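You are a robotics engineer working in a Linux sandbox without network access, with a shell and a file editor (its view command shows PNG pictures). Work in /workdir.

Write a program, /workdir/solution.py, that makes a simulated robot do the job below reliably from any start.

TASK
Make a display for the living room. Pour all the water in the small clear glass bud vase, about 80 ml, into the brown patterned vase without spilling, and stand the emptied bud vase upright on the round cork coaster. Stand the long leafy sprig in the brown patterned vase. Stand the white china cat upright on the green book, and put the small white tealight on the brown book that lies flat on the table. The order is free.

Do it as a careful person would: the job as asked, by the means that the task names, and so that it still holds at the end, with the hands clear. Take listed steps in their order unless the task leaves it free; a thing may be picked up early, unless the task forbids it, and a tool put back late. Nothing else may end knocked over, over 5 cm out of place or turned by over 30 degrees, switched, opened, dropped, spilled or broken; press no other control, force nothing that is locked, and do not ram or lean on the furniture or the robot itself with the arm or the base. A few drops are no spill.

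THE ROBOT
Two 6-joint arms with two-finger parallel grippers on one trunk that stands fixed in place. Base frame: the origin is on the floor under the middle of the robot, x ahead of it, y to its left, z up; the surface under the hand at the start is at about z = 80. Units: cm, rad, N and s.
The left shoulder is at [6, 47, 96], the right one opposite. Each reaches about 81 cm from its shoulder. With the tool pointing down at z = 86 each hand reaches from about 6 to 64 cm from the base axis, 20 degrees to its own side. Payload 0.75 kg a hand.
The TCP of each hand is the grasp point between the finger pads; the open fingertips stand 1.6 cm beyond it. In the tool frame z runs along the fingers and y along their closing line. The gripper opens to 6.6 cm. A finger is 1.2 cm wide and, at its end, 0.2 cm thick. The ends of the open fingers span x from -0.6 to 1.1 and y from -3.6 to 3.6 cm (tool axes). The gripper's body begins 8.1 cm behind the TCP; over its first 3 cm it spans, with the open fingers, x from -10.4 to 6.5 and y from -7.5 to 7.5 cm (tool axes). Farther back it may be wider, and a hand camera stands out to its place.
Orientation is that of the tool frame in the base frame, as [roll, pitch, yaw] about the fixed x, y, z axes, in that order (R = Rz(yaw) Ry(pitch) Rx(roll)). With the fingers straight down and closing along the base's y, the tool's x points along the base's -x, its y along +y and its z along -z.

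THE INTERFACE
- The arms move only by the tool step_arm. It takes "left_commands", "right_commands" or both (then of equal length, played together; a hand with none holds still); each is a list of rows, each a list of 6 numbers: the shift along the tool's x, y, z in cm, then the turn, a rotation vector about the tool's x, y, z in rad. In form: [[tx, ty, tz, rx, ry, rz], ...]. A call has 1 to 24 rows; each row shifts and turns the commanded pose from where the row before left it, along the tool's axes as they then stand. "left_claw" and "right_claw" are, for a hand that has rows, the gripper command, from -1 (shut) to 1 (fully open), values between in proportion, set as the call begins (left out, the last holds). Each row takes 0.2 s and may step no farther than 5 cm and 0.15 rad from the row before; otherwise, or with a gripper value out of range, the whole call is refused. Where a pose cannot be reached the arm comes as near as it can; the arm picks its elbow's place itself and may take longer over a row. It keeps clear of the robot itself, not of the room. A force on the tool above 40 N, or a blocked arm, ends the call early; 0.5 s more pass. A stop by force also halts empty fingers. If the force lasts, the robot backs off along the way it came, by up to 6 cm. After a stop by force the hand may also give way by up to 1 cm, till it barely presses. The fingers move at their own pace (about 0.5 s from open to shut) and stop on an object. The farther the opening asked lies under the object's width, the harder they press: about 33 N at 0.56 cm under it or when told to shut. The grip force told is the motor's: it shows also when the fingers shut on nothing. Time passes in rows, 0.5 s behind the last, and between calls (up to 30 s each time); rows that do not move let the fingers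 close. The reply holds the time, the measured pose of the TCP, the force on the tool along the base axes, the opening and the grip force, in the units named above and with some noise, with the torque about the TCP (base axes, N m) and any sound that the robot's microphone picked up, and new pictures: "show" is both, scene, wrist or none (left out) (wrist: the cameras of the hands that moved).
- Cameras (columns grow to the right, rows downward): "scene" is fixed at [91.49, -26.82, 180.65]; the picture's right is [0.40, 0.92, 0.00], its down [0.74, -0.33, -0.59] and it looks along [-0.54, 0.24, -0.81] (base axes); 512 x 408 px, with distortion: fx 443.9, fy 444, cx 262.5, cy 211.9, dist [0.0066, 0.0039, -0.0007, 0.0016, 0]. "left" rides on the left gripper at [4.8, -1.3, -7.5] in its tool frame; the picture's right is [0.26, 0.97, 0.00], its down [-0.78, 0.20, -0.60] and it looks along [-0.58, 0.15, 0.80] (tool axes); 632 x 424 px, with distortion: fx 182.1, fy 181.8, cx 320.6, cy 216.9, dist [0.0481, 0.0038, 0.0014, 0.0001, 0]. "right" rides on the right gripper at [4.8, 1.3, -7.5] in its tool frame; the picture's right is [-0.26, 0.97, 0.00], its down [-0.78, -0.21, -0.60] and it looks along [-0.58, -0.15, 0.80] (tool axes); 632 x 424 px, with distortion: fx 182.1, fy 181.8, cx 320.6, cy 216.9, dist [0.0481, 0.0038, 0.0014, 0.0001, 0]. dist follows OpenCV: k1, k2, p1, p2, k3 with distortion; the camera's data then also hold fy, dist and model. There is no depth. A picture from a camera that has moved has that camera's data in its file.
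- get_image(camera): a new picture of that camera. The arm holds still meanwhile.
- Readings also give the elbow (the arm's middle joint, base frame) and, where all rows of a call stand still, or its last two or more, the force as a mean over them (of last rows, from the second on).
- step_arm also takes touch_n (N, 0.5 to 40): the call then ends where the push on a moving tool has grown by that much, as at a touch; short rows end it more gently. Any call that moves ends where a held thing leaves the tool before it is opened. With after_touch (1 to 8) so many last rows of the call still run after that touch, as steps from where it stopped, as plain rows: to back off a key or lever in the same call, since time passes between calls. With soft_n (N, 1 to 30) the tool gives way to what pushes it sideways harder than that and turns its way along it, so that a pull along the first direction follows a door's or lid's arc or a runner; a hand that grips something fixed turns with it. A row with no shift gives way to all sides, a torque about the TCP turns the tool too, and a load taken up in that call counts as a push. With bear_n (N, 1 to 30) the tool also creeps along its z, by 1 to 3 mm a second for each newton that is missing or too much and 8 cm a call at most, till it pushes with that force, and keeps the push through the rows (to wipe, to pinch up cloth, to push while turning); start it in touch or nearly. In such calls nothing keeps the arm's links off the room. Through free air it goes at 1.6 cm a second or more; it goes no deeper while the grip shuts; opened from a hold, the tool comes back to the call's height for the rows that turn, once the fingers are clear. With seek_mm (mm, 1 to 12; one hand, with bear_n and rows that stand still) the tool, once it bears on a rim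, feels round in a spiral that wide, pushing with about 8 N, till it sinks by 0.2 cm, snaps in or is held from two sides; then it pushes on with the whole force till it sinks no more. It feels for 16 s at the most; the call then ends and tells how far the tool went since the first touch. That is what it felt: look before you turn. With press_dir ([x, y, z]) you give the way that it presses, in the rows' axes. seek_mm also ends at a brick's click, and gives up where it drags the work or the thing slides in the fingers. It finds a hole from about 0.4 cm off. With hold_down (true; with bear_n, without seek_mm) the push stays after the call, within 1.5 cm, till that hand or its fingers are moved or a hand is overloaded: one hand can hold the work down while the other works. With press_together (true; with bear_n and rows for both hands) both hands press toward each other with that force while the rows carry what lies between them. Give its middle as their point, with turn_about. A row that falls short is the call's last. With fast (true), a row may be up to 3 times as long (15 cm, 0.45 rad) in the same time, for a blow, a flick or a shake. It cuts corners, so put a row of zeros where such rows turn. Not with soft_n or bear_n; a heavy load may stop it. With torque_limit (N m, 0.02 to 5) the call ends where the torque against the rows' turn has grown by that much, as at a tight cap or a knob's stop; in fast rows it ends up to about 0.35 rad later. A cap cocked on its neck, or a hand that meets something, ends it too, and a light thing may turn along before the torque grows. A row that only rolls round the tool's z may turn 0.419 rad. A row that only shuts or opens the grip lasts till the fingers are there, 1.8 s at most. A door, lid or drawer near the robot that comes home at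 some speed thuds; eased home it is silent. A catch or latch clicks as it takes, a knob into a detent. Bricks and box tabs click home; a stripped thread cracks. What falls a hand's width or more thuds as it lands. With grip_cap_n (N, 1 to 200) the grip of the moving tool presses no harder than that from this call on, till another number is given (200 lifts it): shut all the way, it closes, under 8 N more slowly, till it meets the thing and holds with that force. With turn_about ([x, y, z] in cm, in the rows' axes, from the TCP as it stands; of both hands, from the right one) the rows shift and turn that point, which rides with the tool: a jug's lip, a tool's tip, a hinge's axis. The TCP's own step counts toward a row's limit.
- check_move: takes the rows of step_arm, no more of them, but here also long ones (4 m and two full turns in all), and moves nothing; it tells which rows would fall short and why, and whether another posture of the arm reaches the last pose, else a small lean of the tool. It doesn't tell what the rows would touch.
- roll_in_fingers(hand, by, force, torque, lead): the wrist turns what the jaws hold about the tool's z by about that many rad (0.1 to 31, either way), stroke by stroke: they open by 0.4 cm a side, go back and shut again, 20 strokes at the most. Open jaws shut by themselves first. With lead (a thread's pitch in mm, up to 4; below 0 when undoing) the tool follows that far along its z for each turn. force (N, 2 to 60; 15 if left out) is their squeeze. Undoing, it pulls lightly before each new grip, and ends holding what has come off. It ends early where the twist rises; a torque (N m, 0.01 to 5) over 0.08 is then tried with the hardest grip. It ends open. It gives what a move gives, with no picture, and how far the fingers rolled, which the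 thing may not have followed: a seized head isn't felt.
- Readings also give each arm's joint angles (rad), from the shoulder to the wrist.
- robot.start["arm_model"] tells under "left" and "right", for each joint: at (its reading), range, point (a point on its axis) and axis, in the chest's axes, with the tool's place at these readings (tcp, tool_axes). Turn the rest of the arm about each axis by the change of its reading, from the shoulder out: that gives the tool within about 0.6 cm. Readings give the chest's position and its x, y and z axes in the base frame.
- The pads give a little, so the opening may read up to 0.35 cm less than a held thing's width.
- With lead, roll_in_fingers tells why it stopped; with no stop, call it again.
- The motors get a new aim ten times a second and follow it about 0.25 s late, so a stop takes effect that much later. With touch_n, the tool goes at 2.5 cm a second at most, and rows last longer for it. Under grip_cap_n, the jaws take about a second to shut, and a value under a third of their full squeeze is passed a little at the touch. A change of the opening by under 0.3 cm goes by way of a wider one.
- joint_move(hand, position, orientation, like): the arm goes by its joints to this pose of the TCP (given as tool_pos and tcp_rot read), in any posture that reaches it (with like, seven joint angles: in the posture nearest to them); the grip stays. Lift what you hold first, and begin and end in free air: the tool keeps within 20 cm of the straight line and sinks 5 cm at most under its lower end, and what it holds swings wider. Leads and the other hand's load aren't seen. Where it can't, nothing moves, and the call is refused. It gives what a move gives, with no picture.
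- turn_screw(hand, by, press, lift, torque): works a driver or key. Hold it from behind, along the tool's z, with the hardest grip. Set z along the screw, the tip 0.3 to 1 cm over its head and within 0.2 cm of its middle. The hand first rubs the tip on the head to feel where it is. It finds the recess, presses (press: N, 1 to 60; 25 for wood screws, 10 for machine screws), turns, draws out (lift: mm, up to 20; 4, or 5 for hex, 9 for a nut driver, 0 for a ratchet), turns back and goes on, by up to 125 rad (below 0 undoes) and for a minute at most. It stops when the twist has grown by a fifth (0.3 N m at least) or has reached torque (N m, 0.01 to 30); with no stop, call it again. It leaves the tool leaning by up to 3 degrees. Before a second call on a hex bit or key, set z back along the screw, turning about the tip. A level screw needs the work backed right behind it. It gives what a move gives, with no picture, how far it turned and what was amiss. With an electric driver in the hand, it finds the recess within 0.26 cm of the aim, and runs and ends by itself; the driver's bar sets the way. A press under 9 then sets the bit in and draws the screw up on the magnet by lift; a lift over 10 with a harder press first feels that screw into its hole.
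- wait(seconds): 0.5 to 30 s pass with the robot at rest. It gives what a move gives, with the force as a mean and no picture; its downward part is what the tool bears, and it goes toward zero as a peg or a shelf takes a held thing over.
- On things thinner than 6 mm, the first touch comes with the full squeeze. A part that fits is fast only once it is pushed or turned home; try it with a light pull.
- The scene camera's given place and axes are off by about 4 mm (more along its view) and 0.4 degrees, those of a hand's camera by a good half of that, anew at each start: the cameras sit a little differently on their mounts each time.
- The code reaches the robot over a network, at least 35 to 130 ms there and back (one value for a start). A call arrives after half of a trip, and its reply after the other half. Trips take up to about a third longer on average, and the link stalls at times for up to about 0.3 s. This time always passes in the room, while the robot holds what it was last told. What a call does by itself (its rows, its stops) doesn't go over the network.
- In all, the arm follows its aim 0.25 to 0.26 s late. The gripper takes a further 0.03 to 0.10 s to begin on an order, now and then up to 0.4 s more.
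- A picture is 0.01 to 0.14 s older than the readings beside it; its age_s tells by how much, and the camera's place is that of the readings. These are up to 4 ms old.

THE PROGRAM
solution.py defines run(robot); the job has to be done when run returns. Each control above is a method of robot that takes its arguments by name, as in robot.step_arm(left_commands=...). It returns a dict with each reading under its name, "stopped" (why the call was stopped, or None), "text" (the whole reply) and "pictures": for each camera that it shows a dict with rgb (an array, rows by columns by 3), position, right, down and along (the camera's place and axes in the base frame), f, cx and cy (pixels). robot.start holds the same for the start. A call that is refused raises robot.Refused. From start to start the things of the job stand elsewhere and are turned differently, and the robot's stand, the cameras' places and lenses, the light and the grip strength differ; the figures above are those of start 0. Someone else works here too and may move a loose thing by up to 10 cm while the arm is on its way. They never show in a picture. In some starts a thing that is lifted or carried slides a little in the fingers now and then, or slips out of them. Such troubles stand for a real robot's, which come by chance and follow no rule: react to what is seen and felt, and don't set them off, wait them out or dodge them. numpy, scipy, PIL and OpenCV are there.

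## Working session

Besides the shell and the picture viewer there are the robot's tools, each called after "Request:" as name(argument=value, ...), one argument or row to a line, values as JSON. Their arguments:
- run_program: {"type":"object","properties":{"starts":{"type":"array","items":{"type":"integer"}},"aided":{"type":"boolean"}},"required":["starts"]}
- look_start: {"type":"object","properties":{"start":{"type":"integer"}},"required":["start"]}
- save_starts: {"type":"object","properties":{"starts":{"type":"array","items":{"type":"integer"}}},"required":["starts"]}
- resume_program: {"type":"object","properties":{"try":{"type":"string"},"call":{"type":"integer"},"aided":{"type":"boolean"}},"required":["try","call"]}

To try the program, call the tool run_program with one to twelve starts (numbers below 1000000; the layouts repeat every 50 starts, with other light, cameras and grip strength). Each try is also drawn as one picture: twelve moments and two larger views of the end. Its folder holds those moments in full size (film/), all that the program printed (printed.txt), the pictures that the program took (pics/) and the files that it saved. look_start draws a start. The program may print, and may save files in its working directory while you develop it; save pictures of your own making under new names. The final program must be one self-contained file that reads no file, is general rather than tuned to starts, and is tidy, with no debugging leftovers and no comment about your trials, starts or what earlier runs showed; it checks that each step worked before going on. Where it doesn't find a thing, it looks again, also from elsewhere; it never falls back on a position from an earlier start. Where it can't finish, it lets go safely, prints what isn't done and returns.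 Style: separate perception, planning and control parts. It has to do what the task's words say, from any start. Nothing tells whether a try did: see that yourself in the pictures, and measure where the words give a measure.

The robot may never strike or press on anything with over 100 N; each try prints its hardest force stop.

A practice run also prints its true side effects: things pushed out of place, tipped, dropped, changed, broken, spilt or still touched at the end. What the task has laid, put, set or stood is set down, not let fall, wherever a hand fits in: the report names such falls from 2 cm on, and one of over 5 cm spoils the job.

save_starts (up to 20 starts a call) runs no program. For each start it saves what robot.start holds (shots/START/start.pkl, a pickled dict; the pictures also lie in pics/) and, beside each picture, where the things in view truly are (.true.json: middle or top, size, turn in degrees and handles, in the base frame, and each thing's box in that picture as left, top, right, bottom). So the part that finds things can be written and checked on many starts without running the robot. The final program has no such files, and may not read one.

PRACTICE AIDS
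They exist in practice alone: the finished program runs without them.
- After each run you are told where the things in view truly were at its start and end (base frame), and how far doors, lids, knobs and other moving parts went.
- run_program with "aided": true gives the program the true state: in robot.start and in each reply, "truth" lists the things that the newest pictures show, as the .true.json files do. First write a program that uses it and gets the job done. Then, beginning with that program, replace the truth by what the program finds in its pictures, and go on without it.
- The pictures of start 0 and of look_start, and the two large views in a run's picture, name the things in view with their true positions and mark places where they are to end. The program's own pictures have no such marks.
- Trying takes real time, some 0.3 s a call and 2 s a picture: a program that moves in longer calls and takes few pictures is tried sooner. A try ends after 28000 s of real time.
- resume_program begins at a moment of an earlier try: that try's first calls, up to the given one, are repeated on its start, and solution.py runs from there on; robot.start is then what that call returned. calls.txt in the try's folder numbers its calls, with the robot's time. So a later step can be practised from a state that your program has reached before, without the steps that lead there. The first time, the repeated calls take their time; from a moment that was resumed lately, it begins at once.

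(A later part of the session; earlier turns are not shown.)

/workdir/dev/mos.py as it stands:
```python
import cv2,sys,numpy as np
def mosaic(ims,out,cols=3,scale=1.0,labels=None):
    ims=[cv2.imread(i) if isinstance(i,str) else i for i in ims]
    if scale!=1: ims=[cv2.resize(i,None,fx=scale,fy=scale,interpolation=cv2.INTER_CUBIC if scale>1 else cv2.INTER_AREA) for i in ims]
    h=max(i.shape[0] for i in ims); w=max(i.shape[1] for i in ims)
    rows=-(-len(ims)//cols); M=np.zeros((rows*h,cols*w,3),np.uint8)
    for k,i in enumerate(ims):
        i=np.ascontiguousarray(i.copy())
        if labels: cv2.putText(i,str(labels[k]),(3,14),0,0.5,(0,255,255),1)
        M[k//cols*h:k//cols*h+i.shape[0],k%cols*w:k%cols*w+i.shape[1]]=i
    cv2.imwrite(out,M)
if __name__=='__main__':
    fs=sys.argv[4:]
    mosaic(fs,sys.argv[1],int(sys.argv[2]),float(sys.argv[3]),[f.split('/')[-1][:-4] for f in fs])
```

Request:
run_program(
  starts=[38,39,40,41,42,43,44,45,46,47,48,49],
)

```text
start 38: the program ran to its end; ended at 440 s after 251 calls; force stops 0; side effects: none; picture: runs/025_start38/film.png
truly, at the start (base frame, cm): bud vase middle [47.9, -18.0, 87.5], turned 37.0 degrees; brown patterned vase middle [50.2, 2.7, 89.5], turned -94.0 degrees; coaster middle [32.1, -24.5, 80.3], turned 5.0 degrees; bay sprig middle [60.1, -6.0, 80.5], turned 0.0 degrees; white china cat middle [33.3, 6.2, 85.1], turned -155.0 degrees; book middle [33.5, 30.3, 81.2], turned -180.0 degrees; tealight middle [38.2, -7.8, 80.8], turned 173.0 degrees; book middle [33.5, -41.7, 81.2], turned -180.0 degrees
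truly, at the end (base frame, cm): bud vase middle [32.4, -24.5, 88.1], turned 18.0 degrees; brown patterned vase middle [50.2, 2.7, 89.5], turned -94.0 degrees; coaster middle [32.1, -24.5, 80.3], turned 5.0 degrees; bay sprig middle [48.4, 2.0, 98.5], turned 92.0 degrees; white china cat middle [33.5, 30.0, 87.5], turned 150.0 degrees; book middle [33.5, 30.2, 81.2], turned -179.0 degrees; tealight middle [33.7, -41.7, 83.2], turned 103.0 degrees; book middle [33.5, -41.7, 81.2], turned 180.0 degrees
truly, parts that move: water mister trigger turns from 0 (shut) to 20 (open) degrees: -0 at the start, -0 to -0 on the way, -0 at the end; third table drawer slides from 0 (shut) to 340 (open) mm: 0 at the start, 0 to 0 on the way, 0 at the end; radio tuning knob turns from 0 (shut) to 270 (open) degrees: 0 at the start, 0 to 0 on the way, 0 at the end; radio volume knob turns from 0 (shut) to 270 (open) degrees: 0 at the start, 0 to 0 on the way, 0 at the end; second table drawer slides from 0 (shut) to 340 (open) mm: 0 at the start, 0 to 0 on the way, 0 at the end
Trouble: the left arm was stopped: stopped in row 11 (left hand): the held thing left the tool; the commanded pose is now the measured one.

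start 39: the program ran to its end; ended at 511 s after 273 calls; force stops 7, the hardest at 40 N; side effects: none; picture: runs/025_start39/film.png
truly, at the start (base frame, cm): bud vase middle [53.2, -17.9, 87.5], turned -52.0 degrees; brown patterned vase middle [53.4, -4.0, 89.5], turned -160.0 degrees; coaster middle [40.1, -19.7, 80.3], turned 90.0 degrees; bay sprig middle [65.1, -6.0, 80.5], turned 0.0 degrees; white china cat middle [55.2, 7.1, 85.1], turned 1.0 degrees; book middle [38.5, 30.3, 81.2], turned -180.0 degrees; tealight middle [36.6, 1.1, 80.8], turned -65.0 degrees; book middle [38.5, -41.7, 81.2], turned -180.0 degrees
truly, at the end (base frame, cm): bud vase middle [40.1, -19.9, 88.1], turned -42.0 degrees; brown patterned vase middle [53.4, -4.0, 89.5], turned -160.0 degrees; coaster middle [40.1, -19.7, 80.3], turned 90.0 degrees; bay sprig middle [61.6, 2.0, 80.5], turned 1.0 degrees; white china cat middle [38.9, 29.9, 87.5], turned -121.0 degrees; book middle [38.5, 30.3, 81.2], turned -176.0 degrees; tealight middle [38.4, -42.1, 83.2], turned -115.0 degrees; book middle [38.6, -41.9, 81.2], turned -180.0 degrees
truly, parts that move: water mister trigger turns from 0 (shut) to 20 (open) degrees: -0 at the start, -0 to -0 on the way, -0 at the end; third table drawer slides from 0 (shut) to 340 (open) mm: 0 at the start, 0 to 0 on the way, 0 at the end; radio tuning knob turns from 0 (shut) to 270 (open) degrees: 0 at the start, 0 to 0 on the way, 0 at the end; radio volume knob turns from 0 (shut) to 270 (open) degrees: 0 at the start, 0 to 0 on the way, 0 at the end; second table drawer slides from 0 (shut) to 340 (open) mm: 0 at the start, 0 to 0 on the way, 0 at the end
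Trouble: the left arm was stopped: stopped in row 5 (left hand): the force on the tool passed its limit at 40 N (the readings are from after the stop); the commanded pose is now the measured one.
Trouble: the left arm was stopped: stopped in row 6 (left hand): the force on the tool passed its limit at 40 N (the readings are from after the stop); the commanded pose is now the measured one.
Trouble: the left hand cannot go on with the sprig as it holds it.
Trouble: the left hand cannot go on with the sprig as it holds it.
Trouble: the left hand cannot go on with the sprig as it holds it.
Trouble: the left hand cannot go on with the sprig as it holds it.
Trouble: the left hand cannot go on with the sprig as it holds it.
Trouble: the left hand cannot go on with the sprig as it holds it.
Trouble: the left hand cannot go on with the sprig as it holds it.
Trouble: the left hand cannot go on with the sprig as it holds it.
Trouble: the left hand cannot go on with the sprig as it holds it.
Trouble: the left hand cannot go on with the sprig as it holds it.
Trouble: the left hand cannot go on with the sprig as it holds it.
Trouble: the left hand cannot go on with the sprig as it holds it.
Trouble: the left hand cannot go on with the sprig as it holds it.
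Trouble: the left hand cannot go on with the sprig as it holds it.
Trouble: the left hand cannot go on with the sprig as it holds it.
Not done: stand the sprig in the vase.

start 40: the program ran to its end; ended at 469 s after 250 calls; force stops 0; side effects: none; picture: runs/025_start40/film.png
truly, at the start (base frame, cm): bud vase middle [54.4, -21.4, 87.5], turned 127.0 degrees; brown patterned vase middle [44.9, -1.7, 89.5], turned -4.0 degrees; coaster middle [39.2, -19.4, 80.3], turned 170.0 degrees; bay sprig middle [65.1, -6.0, 80.5], turned 0.0 degrees; white china cat middle [50.7, 9.4, 85.1], turned -43.0 degrees; book middle [38.5, 30.3, 81.2], turned -180.0 degrees; tealight middle [37.7, 8.7, 80.8], turned 10.0 degrees; book middle [38.5, -41.7, 81.2], turned -180.0 degrees
truly, at the end (base frame, cm): bud vase middle [39.0, -19.3, 88.1], turned 137.0 degrees; brown patterned vase middle [44.9, -1.7, 89.5], turned -4.0 degrees; coaster middle [39.2, -19.4, 80.3], turned 170.0 degrees; bay sprig middle [42.9, -1.7, 98.5], turned 81.0 degrees; white china cat middle [38.7, 30.6, 87.5], turned -50.0 degrees; book middle [38.5, 30.2, 81.2], turned 179.0 degrees; tealight middle [38.8, -41.7, 83.2], turned -179.0 degrees; book middle [38.5, -41.8, 81.2], turned 180.0 degrees
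truly, parts that move: water mister trigger turns from 0 (shut) to 20 (open) degrees: -0 at the start, -0 to -0 on the way, -0 at the end; third table drawer slides from 0 (shut) to 340 (open) mm: 0 at the start, 0 to 0 on the way, 0 at the end; radio tuning knob turns from 0 (shut) to 270 (open) degrees: 0 at the start, 0 to 0 on the way, 0 at the end; radio volume knob turns from 0 (shut) to 270 (open) degrees: 0 at the start, 0 to 0 on the way, 0 at the end; second table drawer slides from 0 (shut) to 340 (open) mm: 0 at the start, 0 to 0 on the way, 0 at the end; right table drawer slides from 0 (shut) to 340 (open) mm: 0 at the start, 0 to 0 on the way, 0 at the end

start 41: the program ran to its end; ended at 427 s after 227 calls; force stops 0; side effects: none; picture: runs/025_start41/film.png
truly, at the start (base frame, cm): bud vase middle [46.7, -31.2, 87.5], turned 132.0 degrees; brown patterned vase middle [48.6, -10.6, 89.5], turned -95.0 degrees; coaster middle [32.3, -35.3, 80.3], turned 180.0 degrees; bay sprig middle [60.1, -16.0, 80.5], turned 0.0 degrees; white china cat middle [41.6, 6.1, 85.1], turned 154.0 degrees; book middle [33.5, 20.2, 81.2], turned -180.0 degrees; tealight middle [37.8, -13.0, 80.8], turned -24.0 degrees; book middle [33.5, -51.8, 81.2], turned -180.0 degrees
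truly, at the end (base frame, cm): bud vase middle [32.0, -35.4, 88.1], turned 91.0 degrees; brown patterned vase middle [48.6, -10.6, 89.5], turned -95.0 degrees; coaster middle [32.4, -35.3, 80.3], turned 180.0 degrees; bay sprig middle [49.5, -9.0, 98.1], turned 150.0 degrees; white china cat middle [33.3, 19.8, 87.5], turned 131.0 degrees; book middle [33.5, 20.2, 81.2], turned -178.0 degrees; tealight middle [33.6, -51.7, 83.2], turned 116.0 degrees; book middle [33.5, -51.8, 81.2], turned 180.0 degrees
truly, parts that move: water mister trigger turns from 0 (shut) to 20 (open) degrees: -0 at the start, -0 to -0 on the way, -0 at the end; third table drawer slides from 0 (shut) to 340 (open) mm: 0 at the start, 0 to 0 on the way, 0 at the end; radio tuning knob turns from 0 (shut) to 270 (open) degrees: 0 at the start, 0 to 0 on the way, 0 at the end; radio volume knob turns from 0 (shut) to 270 (open) degrees: 0 at the start, 0 to 0 on the way, 0 at the end; second table drawer slides from 0 (shut) to 340 (open) mm: 0 at the start, 0 to 0 on the way, 0 at the end

start 42: the program ran to its end; ended at 405 s after 225 calls; force stops 0; side effects: none; picture: runs/025_start42/film.png
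truly, at the start (base frame, cm): bud vase middle [45.5, -20.0, 87.5], turned 171.0 degrees; brown patterned vase middle [43.9, 2.1, 89.5], turned -174.0 degrees; coaster middle [31.6, -20.9, 80.3], turned 164.0 degrees; bay sprig middle [60.1, -6.0, 80.5], turned 0.0 degrees; white china cat middle [36.2, 14.1, 85.1], turned 141.0 degrees; book middle [33.5, 30.2, 81.2], turned -180.0 degrees; tealight middle [39.5, -8.0, 80.8], turned 5.0 degrees; book middle [33.5, -41.8, 81.2], turned -180.0 degrees
truly, at the end (base frame, cm): bud vase middle [31.2, -21.4, 88.1], turned -180.0 degrees; brown patterned vase middle [43.9, 2.1, 89.5], turned -174.0 degrees; coaster middle [31.6, -20.9, 80.3], turned 164.0 degrees; bay sprig middle [42.2, 1.3, 98.2], turned 102.0 degrees; white china cat middle [33.6, 30.0, 87.5], turned 149.0 degrees; book middle [33.5, 30.2, 81.2], turned -179.0 degrees; tealight middle [33.6, -41.2, 83.2], turned 125.0 degrees; book middle [33.4, -41.1, 81.2], turned -180.0 degrees
truly, parts that move: water mister trigger turns from 0 (shut) to 20 (open) degrees: -0 at the start, -0 to -0 on the way, -0 at the end; third table drawer slides from 0 (shut) to 340 (open) mm: 0 at the start, 0 to 0 on the way, 0 at the end; radio tuning knob turns from 0 (shut) to 270 (open) degrees: 0 at the start, 0 to 0 on the way, 0 at the end; radio volume knob turns from 0 (shut) to 270 (open) degrees: 0 at the start, 0 to 0 on the way, 0 at the end; second table drawer slides from 0 (shut) to 340 (open) mm: 0 at the start, 0 to 0 on the way, 0 at the end

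start 43: the program ran to its end; ended at 419 s after 226 calls; force stops 0; side effects: none; picture: runs/025_start43/film.png
truly, at the start (base frame, cm): bud vase middle [49.9, -33.1, 87.5], turned 164.0 degrees; brown patterned vase middle [47.2, -9.7, 89.5], turned 57.0 degrees; coaster middle [34.1, -30.1, 80.3], turned 156.0 degrees; bay sprig middle [60.1, -11.0, 80.5], turned 0.0 degrees; white china cat middle [48.7, 10.7, 85.1], turned -165.0 degrees; book middle [33.5, 25.3, 81.2], turned -180.0 degrees; tealight middle [29.0, -16.7, 80.8], turned -108.0 degrees; book middle [33.5, -46.7, 81.2], turned -180.0 degrees
truly, at the end (base frame, cm): bud vase middle [34.0, -30.3, 88.1], turned -161.0 degrees; brown patterned vase middle [47.2, -9.7, 89.5], turned 57.0 degrees; coaster middle [34.1, -30.1, 80.3], turned 156.0 degrees; bay sprig middle [45.2, -9.8, 98.5], turned 75.0 degrees; white china cat middle [33.4, 25.0, 87.5], turned 141.0 degrees; book middle [33.5, 25.2, 81.2], turned -179.0 degrees; tealight middle [34.0, -46.8, 83.2], turned -150.0 degrees; book middle [33.5, -46.7, 81.2], turned -180.0 degrees
truly, parts that move: water mister trigger turns from 0 (shut) to 20 (open) degrees: -0 at the start, -0 to -0 on the way, -0 at the end; third table drawer slides from 0 (shut) to 340 (open) mm: 0 at the start, 0 to 0 on the way, 0 at the end; radio tuning knob turns from 0 (shut) to 270 (open) degrees: 0 at the start, 0 to 0 on the way, 0 at the end; radio volume knob turns from 0 (shut) to 270 (open) degrees: 0 at the start, 0 to 0 on the way, 0 at the end; second table drawer slides from 0 (shut) to 340 (open) mm: 0 at the start, 0 to 0 on the way, 0 at the end

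start 44: the program ran to its end; ended at 449 s after 245 calls; force stops 0; side effects: none; picture: runs/025_start44/film.png
truly, at the start (base frame, cm): bud vase middle [50.6, -30.4, 87.5], turned -120.0 degrees; brown patterned vase middle [49.0, 0.3, 89.5], turned 80.0 degrees; coaster middle [34.7, -21.7, 80.3], turned 33.0 degrees; bay sprig middle [60.1, -6.0, 80.5], turned 0.0 degrees; white china cat middle [34.8, 7.1, 85.1], turned 177.0 degrees; book middle [33.5, 30.2, 81.2], turned -180.0 degrees; tealight middle [39.0, -6.1, 80.8], turned 55.0 degrees; book middle [33.5, -41.8, 81.2], turned -180.0 degrees
truly, at the end (base frame, cm): bud vase middle [34.2, -21.9, 88.1], turned -90.0 degrees; brown patterned vase middle [49.0, 0.3, 89.5], turned 80.0 degrees; coaster middle [34.7, -21.7, 80.3], turned 33.0 degrees; bay sprig middle [47.4, -0.6, 98.2], turned 67.0 degrees; white china cat middle [33.6, 29.8, 87.5], turned 151.0 degrees; book middle [33.5, 30.2, 81.2], turned -177.0 degrees; tealight middle [33.6, -41.7, 83.2], turned -142.0 degrees; book middle [33.5, -41.6, 81.2], turned -180.0 degrees
truly, parts that move: water mister trigger turns from 0 (shut) to 20 (open) degrees: -0 at the start, -0 to -0 on the way, -0 at the end; third table drawer slides from 0 (shut) to 340 (open) mm: 0 at the start, 0 to 0 on the way, 0 at the end; radio tuning knob turns from 0 (shut) to 270 (open) degrees: 0 at the start, 0 to 0 on the way, 0 at the end; radio volume knob turns from 0 (shut) to 270 (open) degrees: 0 at the start, 0 to 0 on the way, 0 at the end; second table drawer slides from 0 (shut) to 340 (open) mm: 0 at the start, 0 to 0 on the way, 0 at the end

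start 45: the program ran to its end; ended at 269 s after 159 calls; force stops 0; side effects: carved vase tipped; picture: runs/025_start45/film.png
truly, at the start (base frame, cm): bud vase middle [48.6, -30.5, 87.5], turned 84.0 degrees; brown patterned vase middle [45.9, -10.0, 89.5], turned -56.0 degrees; coaster middle [33.6, -24.0, 80.3], turned 174.0 degrees; bay sprig middle [60.1, -11.0, 80.5], turned 0.0 degrees; white china cat middle [31.8, 1.7, 85.1], turned -22.0 degrees; book middle [33.5, 25.2, 81.2], turned -180.0 degrees; tealight middle [34.0, -8.8, 80.8], turned 110.0 degrees; book middle [33.5, -46.8, 81.2], turned -180.0 degrees
truly, at the end (base frame, cm): bud vase middle [48.6, -30.5, 87.5], turned 84.0 degrees; brown patterned vase middle [46.1, -10.8, 84.9], turned -5.0 degrees; coaster middle [33.6, -24.0, 80.3], turned 174.0 degrees; bay sprig middle [60.1, -11.0, 80.5], turned 0.0 degrees; white china cat middle [33.7, 25.2, 87.5], turned -42.0 degrees; book middle [33.5, 25.2, 81.2], turned -178.0 degrees; tealight middle [33.6, -46.6, 83.2], turned 80.0 degrees; book middle [33.5, -46.8, 81.2], turned 180.0 degrees
truly, parts that move: water mister trigger turns from 0 (shut) to 20 (open) degrees: -0 at the start, -0 to -0 on the way, -0 at the end; third table drawer slides from 0 (shut) to 340 (open) mm: 0 at the start, 0 to 0 on the way, 0 at the end; radio tuning knob turns from 0 (shut) to 270 (open) degrees: 0 at the start, 0 to 0 on the way, 0 at the end; radio volume knob turns from 0 (shut) to 270 (open) degrees: 0 at the start, 0 to 0 on the way, 0 at the end; second table drawer slides from 0 (shut) to 340 (open) mm: 0 at the start, 0 to 0 on the way, 0 at the end
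Trouble: no grasp on the vase is within reach.
Trouble: no grasp on the vase is within reach.
Trouble: no grasp on the vase is within reach.
Trouble: no grasp on the vase is within reach.
Trouble: no grasp on the vase is within reach.
Trouble: no grasp on the vase is within reach.
Trouble: no grasp on the vase is within reach.
Trouble: no grasp on the vase is within reach.
Trouble: no grasp on the vase is within reach.
Trouble: no grasp on the vase is within reach.
Not done: empty the bud vase into the vase and stand it on the coaster.
Not done: stand the sprig in the vase.

start 46: the program ran to its end; ended at 430 s after 227 calls; force stops 0; side effects: none; picture: runs/025_start46/film.png
truly, at the start (base frame, cm): bud vase middle [47.8, -18.1, 87.5], turned 36.0 degrees; brown patterned vase middle [48.0, 3.0, 89.5], turned -90.0 degrees; coaster middle [36.3, -6.1, 80.3], turned -4.0 degrees; bay sprig middle [60.1, -1.0, 80.5], turned 0.0 degrees; white china cat middle [35.6, 12.8, 85.1], turned -10.0 degrees; book middle [33.5, 35.3, 81.2], turned -180.0 degrees; tealight middle [39.1, 5.5, 80.8], turned 32.0 degrees; book middle [33.5, -36.7, 81.2], turned -180.0 degrees
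truly, at the end (base frame, cm): bud vase middle [36.2, -6.0, 88.1], turned 62.0 degrees; brown patterned vase middle [48.0, 3.0, 89.5], turned -90.0 degrees; coaster middle [36.3, -6.1, 80.3], turned -4.0 degrees; bay sprig middle [47.4, 1.1, 98.4], turned 161.0 degrees; white china cat middle [33.6, 35.5, 87.5], turned -20.0 degrees; book middle [33.5, 35.2, 81.2], turned 178.0 degrees; tealight middle [33.6, -37.1, 83.2], turned -149.0 degrees; book middle [33.6, -37.0, 81.2], turned -180.0 degrees
truly, parts that move: water mister trigger turns from 0 (shut) to 20 (open) degrees: -0 at the start, -0 to -0 on the way, -0 at the end; third table drawer slides from 0 (shut) to 340 (open) mm: 0 at the start, 0 to 0 on the way, 0 at the end; radio tuning knob turns from 0 (shut) to 270 (open) degrees: 0 at the start, 0 to 0 on the way, 0 at the end; radio volume knob turns from 0 (shut) to 270 (open) degrees: 0 at the start, 0 to 0 on the way, 0 at the end; second table drawer slides from 0 (shut) to 340 (open) mm: 0 at the start, 0 to 0 on the way, 0 at the end

start 47: the program ran to its end; ended at 421 s after 229 calls; force stops 0; side effects: none; picture: runs/025_start47/film.png
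truly, at the start (base frame, cm): bud vase middle [49.5, -24.2, 87.5], turned -74.0 degrees; brown patterned vase middle [40.8, -7.8, 89.5], turned -173.0 degrees; coaster middle [32.2, -22.7, 80.3], turned -74.0 degrees; bay sprig middle [60.1, -6.0, 80.5], turned 0.0 degrees; white china cat middle [48.2, 16.7, 85.1], turned 82.0 degrees; book middle [33.5, 30.2, 81.2], turned -180.0 degrees; tealight middle [34.6, 5.1, 80.8], turned 176.0 degrees; book middle [33.5, -41.8, 81.2], turned -180.0 degrees
truly, at the end (base frame, cm): bud vase middle [32.2, -22.9, 88.1], turned -73.0 degrees; brown patterned vase middle [40.8, -7.8, 89.5], turned -173.0 degrees; coaster middle [32.2, -22.7, 80.3], turned -73.0 degrees; bay sprig middle [40.4, -6.0, 98.1], turned 149.0 degrees; white china cat middle [33.4, 30.2, 87.5], turned 150.0 degrees; book middle [33.5, 30.2, 81.2], turned 179.0 degrees; tealight middle [33.6, -41.7, 83.2], turned 121.0 degrees; book middle [33.5, -41.8, 81.2], turned 180.0 degrees
truly, parts that move: water mister trigger turns from 0 (shut) to 20 (open) degrees: -0 at the start, -0 to -0 on the way, -0 at the end; third table drawer slides from 0 (shut) to 340 (open) mm: 0 at the start, 0 to 0 on the way, 0 at the end; radio tuning knob turns from 0 (shut) to 270 (open) degrees: 0 at the start, 0 to 0 on the way, 0 at the end; radio volume knob turns from 0 (shut) to 270 (open) degrees: 0 at the start, 0 to 0 on the way, 0 at the end; second table drawer slides from 0 (shut) to 340 (open) mm: 0 at the start, 0 to 0 on the way, 0 at the end

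start 48: the program ran to its end; ended at 512 s after 276 calls; force stops 1, the hardest at 40 N; side effects: none; picture: runs/025_start48/film.png
truly, at the start (base frame, cm): bud vase middle [55.8, -26.9, 87.5], turned 85.0 degrees; brown patterned vase middle [49.6, -5.4, 89.5], turned -42.0 degrees; coaster middle [42.8, -24.4, 80.3], turned 155.0 degrees; bay sprig middle [65.1, -6.0, 80.5], turned 0.0 degrees; white china cat middle [35.5, 15.0, 85.1], turned 34.0 degrees; book middle [38.5, 30.3, 81.2], turned -180.0 degrees; tealight middle [38.2, -7.0, 80.8], turned 59.0 degrees; book middle [38.5, -41.7, 81.2], turned -180.0 degrees
truly, at the end (base frame, cm): bud vase middle [42.7, -24.5, 88.1], turned 94.0 degrees; brown patterned vase middle [49.6, -5.4, 89.5], turned -42.0 degrees; coaster middle [42.8, -24.4, 80.3], turned 155.0 degrees; bay sprig middle [49.2, -7.1, 98.2], turned 95.0 degrees; white china cat middle [38.5, 30.4, 87.5], turned -30.0 degrees; book middle [38.5, 30.2, 81.2], turned 180.0 degrees; tealight middle [38.5, -41.3, 83.2], turned -131.0 degrees; book middle [38.4, -41.3, 81.2], turned -180.0 degrees
truly, parts that move: water mister trigger turns from 0 (shut) to 20 (open) degrees: -0 at the start, -0 to -0 on the way, -0 at the end; third table drawer slides from 0 (shut) to 340 (open) mm: 0 at the start, 0 to 0 on the way, 0 at the end; radio tuning knob turns from 0 (shut) to 270 (open) degrees: 0 at the start, 0 to 0 on the way, 0 at the end; radio volume knob turns from 0 (shut) to 270 (open) degrees: 0 at the start, 0 to 0 on the way, 0 at the end; second table drawer slides from 0 (shut) to 340 (open) mm: 0 at the start, 0 to 0 on the way, 0 at the end

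start 49: the program ran to its end; ended at 432 s after 233 calls; force stops 0; side effects: none; picture: runs/025_start49/film.png
truly, at the start (base frame, cm): bud vase middle [51.1, -18.6, 87.5], turned 82.0 degrees; brown patterned vase middle [48.5, -3.4, 89.5], turned -178.0 degrees; coaster middle [33.3, -13.5, 80.3], turned 127.0 degrees; bay sprig middle [60.1, -11.0, 80.5], turned 0.0 degrees; white china cat middle [36.1, 7.2, 85.1], turned -118.0 degrees; book middle [33.5, 25.2, 81.2], turned -180.0 degrees; tealight middle [30.4, -2.7, 80.8], turned -10.0 degrees; book middle [33.5, -46.8, 81.2], turned -180.0 degrees
truly, at the end (base frame, cm): bud vase middle [33.9, -13.5, 88.1], turned 100.0 degrees; brown patterned vase middle [48.5, -3.4, 89.5], turned -178.0 degrees; coaster middle [33.3, -13.5, 80.3], turned 127.0 degrees; bay sprig middle [48.0, -5.4, 98.5], turned 144.0 degrees; white china cat middle [33.6, 25.4, 87.5], turned -40.0 degrees; book middle [33.5, 25.2, 81.2], turned 180.0 degrees; tealight middle [33.9, -46.6, 83.2], turned -70.0 degrees; book middle [33.5, -46.8, 81.2], turned 180.0 degrees
truly, parts that move: water mister trigger turns from 0 (shut) to 20 (open) degrees: -0 at the start, -0 to -0 on the way, -0 at the end; third table drawer slides from 0 (shut) to 340 (open) mm: 0 at the start, 0 to 0 on the way, 0 at the end; radio tuning knob turns from 0 (shut) to 270 (open) degrees: 0 at the start, 0 to 0 on the way, 0 at the end; radio volume knob turns from 0 (shut) to 270 (open) degrees: 0 at the start, 0 to 0 on the way, 0 at the end; second table drawer slides from 0 (shut) to 340 (open) mm: 0 at the start, 0 to 0 on the way, 0 at the end
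```

View /workdir/runs/025_start45/film.png

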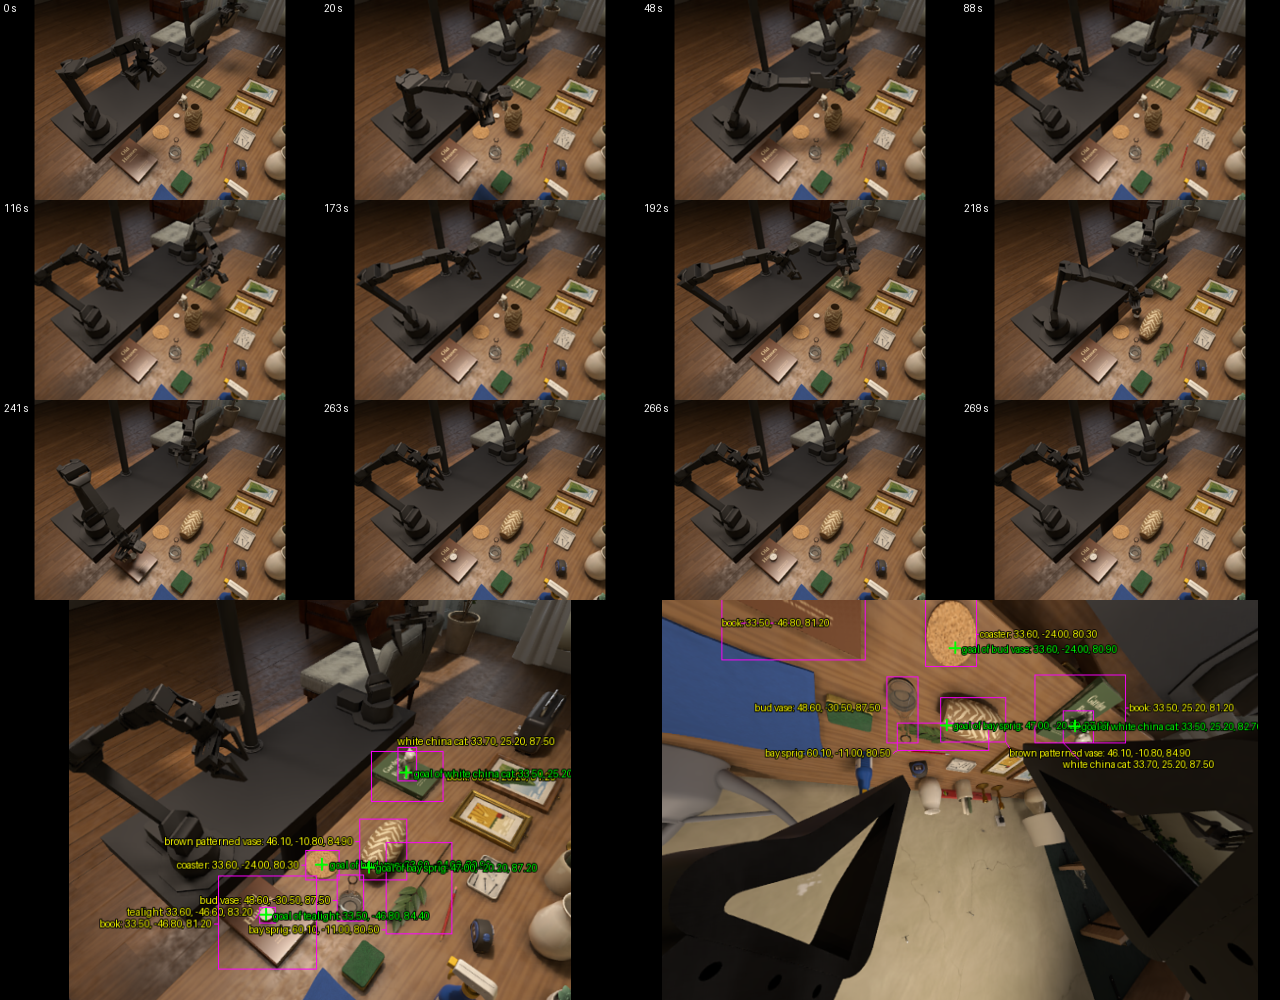

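```bash
cd /workdir/runs/025_start45 && ls . film | head -40; ls pics | wc -l; sed -n 95,160p calls.txt | cut -c1-150
```

```text
.:
calls.txt
film
film.png
pics
printed.txt
solution.py

film:
00_0s.png
01_20s.png
02_48s.png
03_88s.png
04_116s.png
05_173s.png
06_192s.png
07_218s.png
08_241s.png
09_263s.png
10_266s.png
11_269s.png
176
95 221.2 s step_arm
96 222.0 s step_arm
97 222.1 s get_image
98 222.3 s get_image
99 222.4 s get_image
100 224.5 s step_arm
101 226.5 s step_arm
102 228.8 s step_arm
103 232.3 s step_arm
104 235.8 s step_arm
105 235.9 s get_image
106 236.0 s get_image
107 236.2 s get_image
108 238.5 s step_arm
109 239.3 s step_arm
110 240.5 s step_arm
111 240.6 s get_image
112 240.7 s get_image
113 240.9 s get_image
114 243.7 s step_arm
115 246.1 s step_arm
116 247.8 s step_arm
117 250.2 s step_arm
118 250.3 s get_image
119 250.5 s get_image
120 250.6 s get_image
121 253.6 s step_arm
122 256.4 s step_arm
123 259.0 s step_arm
124 259.1 s get_image
125 259.3 s get_image
126 259.4 s get_image
127 261.1 s get_image
128 261.2 s get_image
129 261.4 s get_image
130 261.8 s get_image
131 262.0 s get_image
132 262.1 s get_image
133 262.6 s get_image
134 262.7 s get_image
135 262.9 s get_image
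136 263.3 s get_image
137 263.4 s get_image
138 263.6 s get_image
139 264.0 s get_image
140 264.1 s get_image
141 264.2 s get_image
142 264.8 s get_image
143 264.9 s get_image
144 265.0 s get_image
145 265.5 s get_image
146 265.7 s get_image
147 265.8 s get_image
148 266.3 s get_image
149 266.4 s get_image
150 266.5 s get_image
151 267.0 s get_image
152 267.1 s get_image
153 267.3 s get_image
154 267.7 s get_image
155 267.9 s get_image
156 268.0 s get_image
157 268.4 s get_image
158 268.6 s get_image
159 268.7 s get_image
```

```bash
cd /workdir/runs/025_start45 && sed -n 76,100p calls.txt | tr '\n' ';'; echo; ls pics | grep png | sed -n 36,60p | tr '\n' ' '; cat pics/$(ls pics | grep json | sed -n 50p) | head -c 900
```

```text
76 195.3 s get_image;77 195.5 s get_image;78 195.6 s get_image;79 197.6 s step_arm;80 199.3 s step_arm;81 200.9 s step_arm;82 203.3 s step_arm;83 203.4 s get_image;84 203.6 s get_image;85 203.7 s get_image;86 206.2 s step_arm;87 208.9 s step_arm;88 212.4 s step_arm;89 214.2 s step_arm;90 217.7 s step_arm;91 217.8 s get_image;92 217.9 s get_image;93 218.1 s get_image;94 220.3 s step_arm;95 221.2 s step_arm;96 222.0 s step_arm;97 222.1 s get_image;98 222.3 s get_image;99 222.4 s get_image;100 224.5 s step_arm;
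106_right.png 107_left.png 114_scene.png 115_right.png 116_left.png 120_scene.png 121_right.png 122_left.png 129_scene.png 130_right.png 131_left.png 135_scene.png 136_right.png 137_left.png 142_scene.png 143_right.png 144_left.png 148_scene.png 149_right.png 150_left.png 151_scene.png 152_right.png 153_left.png 154_scene.png 155_right.png {"position": [73.27, -71.89, 171.54], "right": [0.7849, 0.6196, 0.0], "down": [0.4522, -0.5728, -0.6837], "along": [-0.4236, 0.5366, -0.7298], "f": 374.5, "cx": 262.5, "cy": 211.9, "fy": 374.6, "dist": [0.0066, 0.0039, -0.0007, 0.0016, 0], "model": "radial", "age_s": 0.1}
```

```bash
cd /workdir/runs/025_start45 && ls pics | grep png | sort -n | sed -n 25,42p | tr '\n' ' '; cd /workdir/dev; python3 - <<'E'
import cv2,glob,os
from mos import mosaic
fs=sorted(glob.glob('/workdir/runs/025_start45/pics/*.png'),key=lambda f:int(os.path.basename(f).split('_')[0]))
fs=[f for f in fs if 86<=int(os.path.basename(f).split('_')[0])<=104]
ims=[]
for f in fs:
    im=cv2.imread(f); im=(255*(im/255.)**0.75).astype('uint8'); cv2.putText(im,os.path.basename(f),(5,18),0,0.6,(0,255,255),1); ims.append(im)
print([os.path.basename(f) for f in fs]); mosaic(ims,'/workdir/view/a.png',3)
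E
```

```text
081_left.png 085_scene.png 086_right.png 087_left.png 093_scene.png 094_right.png 095_left.png 098_scene.png 099_right.png 100_left.png 105_scene.png 106_right.png 107_left.png 114_scene.png 115_right.png 116_left.png 120_scene.png 121_right.png ['086_right.png', '087_left.png', '093_scene.png', '094_right.png', '095_left.png', '098_scene.png', '099_right.png', '100_left.png']
```

View /workdir/view/a.png

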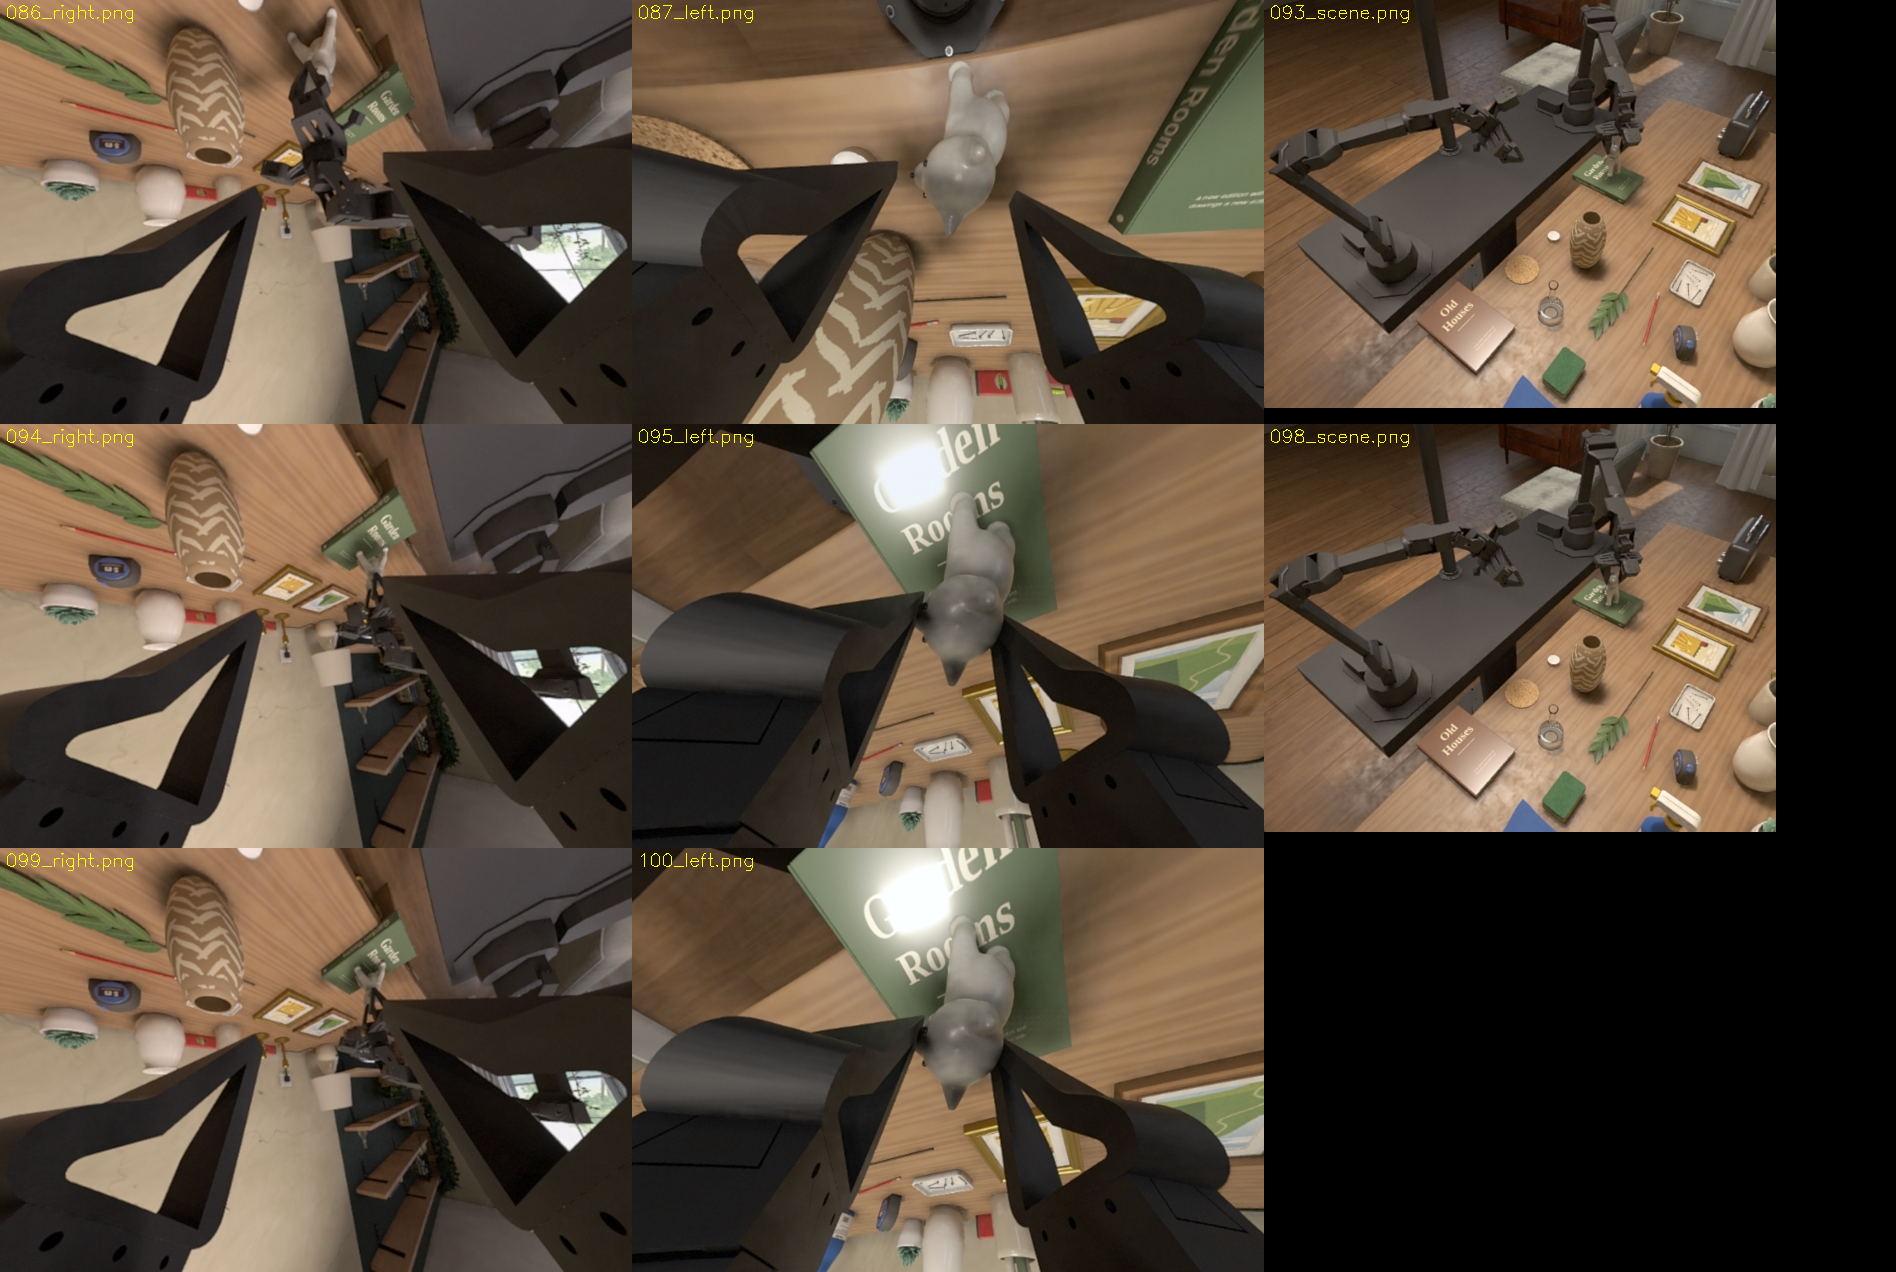

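```bash
cd /workdir/dev; cat > pv.py <<'E'
import cv2,glob,os,sys
from mos import mosaic
run,sel=sys.argv[1],[int(x) for x in sys.argv[2].split(',')]
ims=[]
for n in sel:
    f=glob.glob(f'/workdir/runs/{run}/pics/{n:03d}_*.png')[0]
    im=cv2.imread(f); im=(255*(im/255.)**0.75).astype('uint8'); cv2.putText(im,os.path.basename(f),(5,18),0,0.6,(0,255,255),1); ims.append(im)
mosaic(ims,'/workdir/view/a.png',int(sys.argv[3]) if len(sys.argv)>3 else 3)
E
python3 pv.py 025_start45 105,114,120,115,116,122
```

```text
(no output)
```

View /workdir/view/a.png

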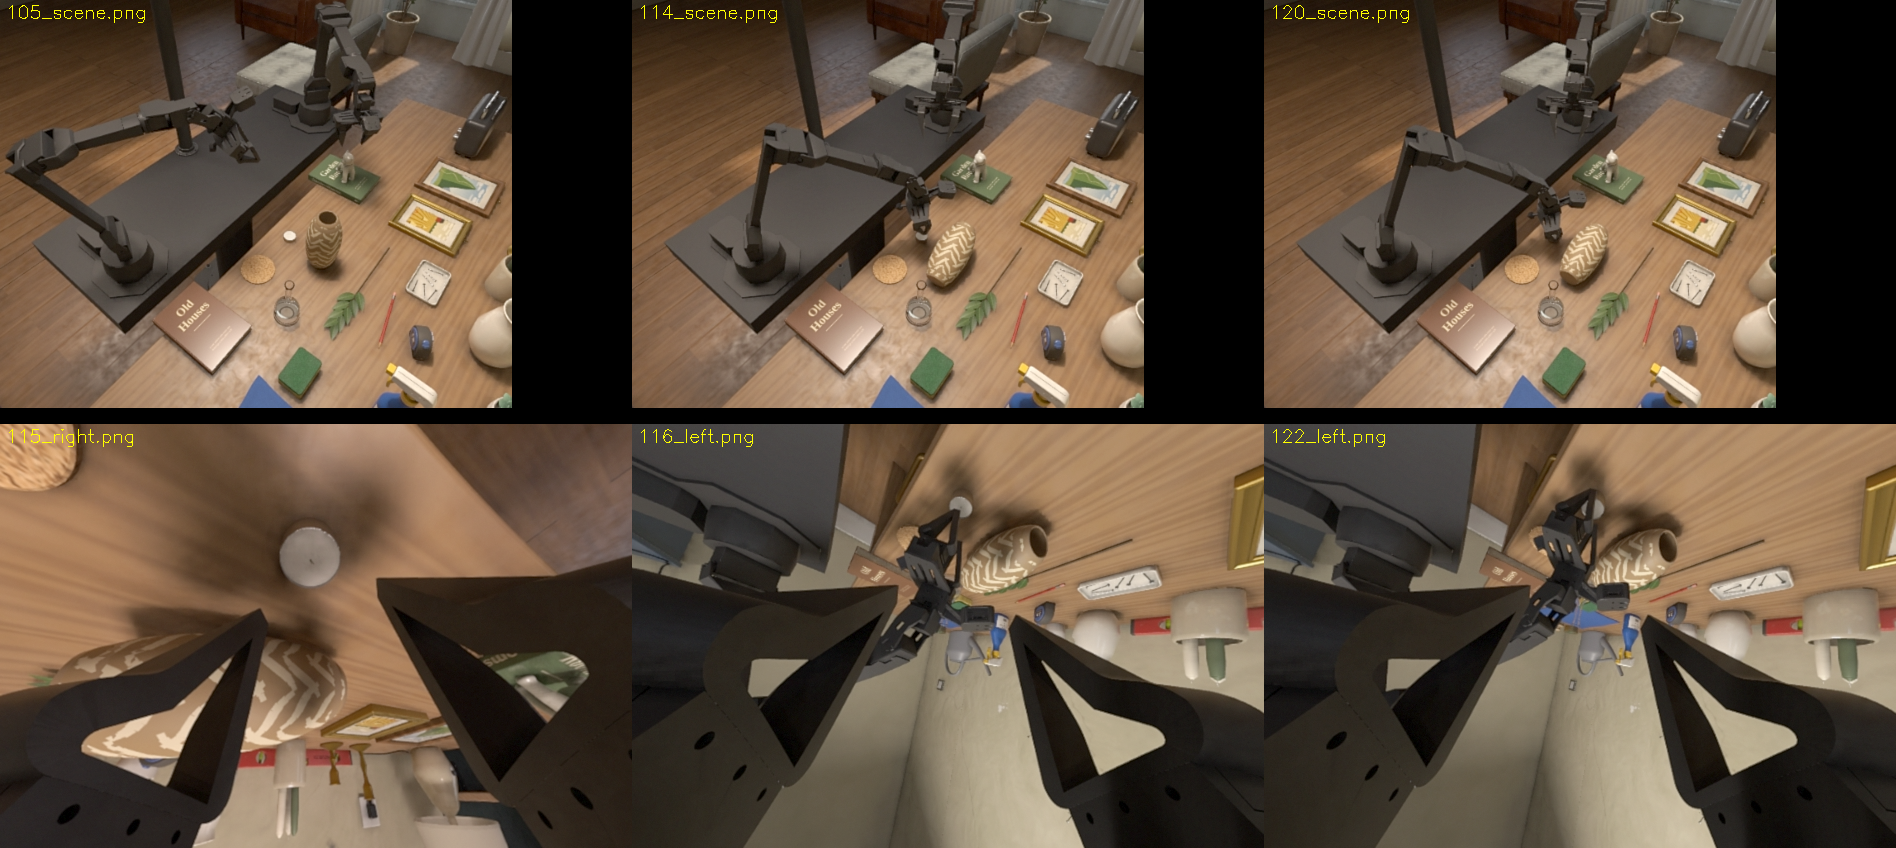

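```bash
cd /workdir && cp solution.py /workdir/final_v1.py && cat dev/resume.py | head -40; cat dev/base_dev.py | head -50
```

```text
# ---------------- development: go on from a logged state ----------------
def _resumed(robot, name, calls):
    L = pickle.load(open(f'/workdir/runs/{name}/log.pkl', 'rb'))
    start = {}
    for c in L['calls'][:calls]: start.update(c[2])
    job = Job(robot); job.rig.readings = {**start, **dict(robot.start)}
    job.rig.calibration.values = L['values']; w = job.world
    st = ([L['state0']] + [o['after'] for o in L['obs'] if o['n'] <= calls])[-1]
    w.woods, w.bare = L['woods'], L['bare']
    w.things = {n: Pose(*p) for n, p in st['things'].items()}
    w.loads = {s: Load(n, Pose(*p), Pose(*o)) for s, (n, p, o) in st['loads'].items()}
    w.missing, w.planted = set(st['missing']), st['planted']
    LOG.update(survey=L['survey'], woods=L['woods'], values=L['values'], bare=L['bare'], truth0=L['truth0'], state0=st)
    LOG['calls'].append(('start', {}, {a: b for a, b in job.rig.readings.items() if a != 'pictures'}, {})); NOW['n'] = 1
    return job
def _run(robot):
    job = _resumed(robot, *RESUME)
    job.attempt(job.recover); job.attempt(job.work); job.finish()
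    print('undone', list(job.undone()), job.world.missing)


import pickle,time
np.set_printoptions(precision=2,suppress=True,linewidth=200)
cv2.setNumThreads(1)
NAMES={'bud vase':'bud vase','brown patterned vase':'vase','coaster':'coaster','bay sprig':'sprig','white china cat':'cat','tealight':'tealight'}
def raw_truth(items):
    T={}
    for t in items:
        n=NAMES.get(t['name'],t['name'])
        if n=='book': n='green book' if t['centre'][1]>0 else 'brown book'
        T[n]=t
    return T
def poses_of(T):
    W={}
    for n,t in T.items():
        if not (n=='sprig' or n in BOOKS or n in ROUND or n=='cat'): continue
        c=np.array(t['centre'],float); yaw=np.radians(t.get('yaw',0))
        if n=='sprig':
            R=turn(2,yaw)@turn(0,np.pi/2); W[n]=Pose(at_height(c,80.35)-18*R[:,2]-0.1*R[:,0],R)
        elif n in BOOKS or n in ROUND or n=='cat': W[n]=standing(at_height(c,t['foot_top_z'][0]),yaw)
    return W
def saved_world(i):
    import json
    T={}
    for cam in ('left','right','scene'): T.update(raw_truth(json.load(open(f'/workdir/shots/{i}/pics/000_{cam}.true.json'))['things']))
    return poses_of(T)
def obstacles_of(W,skip=()):
    O={'table':block((20,130),(-100,100),(0,80)),'stand':block((-20,20),(-60,60),(0,83.5)),'far':block((78,130),(-100,100),(0,108))}
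    for s in SIDES: O[s]=Column(at_height(NOMINAL[s].shoulder,80),[(0,9),(12,8),(20,6)])
    for n,p in W.items():
        if n not in skip: O[n]=obstacle(n,p)
    return O
def pack(v): return dict(v.__dict__)
def unpack(d):
    v=View.__new__(View); v.__dict__.update(d); return v
def _rays(self, pixels):
    pixels = np.asarray(pixels, float)
    flat = cv2.undistortPointsIter(pixels.reshape(-1, 1, 2), self.matrix, self.dist, None, None, (cv2.TERM_CRITERIA_COUNT, 20, 0)).reshape(-1, 2)
    return unit(np.c_[flat, np.ones(len(flat))] @ self.axes.T).reshape(pixels.shape[:-1] + (3,))
View.rays = _rays
View.on_level = lambda s, px, z: (lambda r: s.position + r * (z - s.position[2]) / np.minimum(r[..., 2:], -1e-6))(s.rays(px))
```

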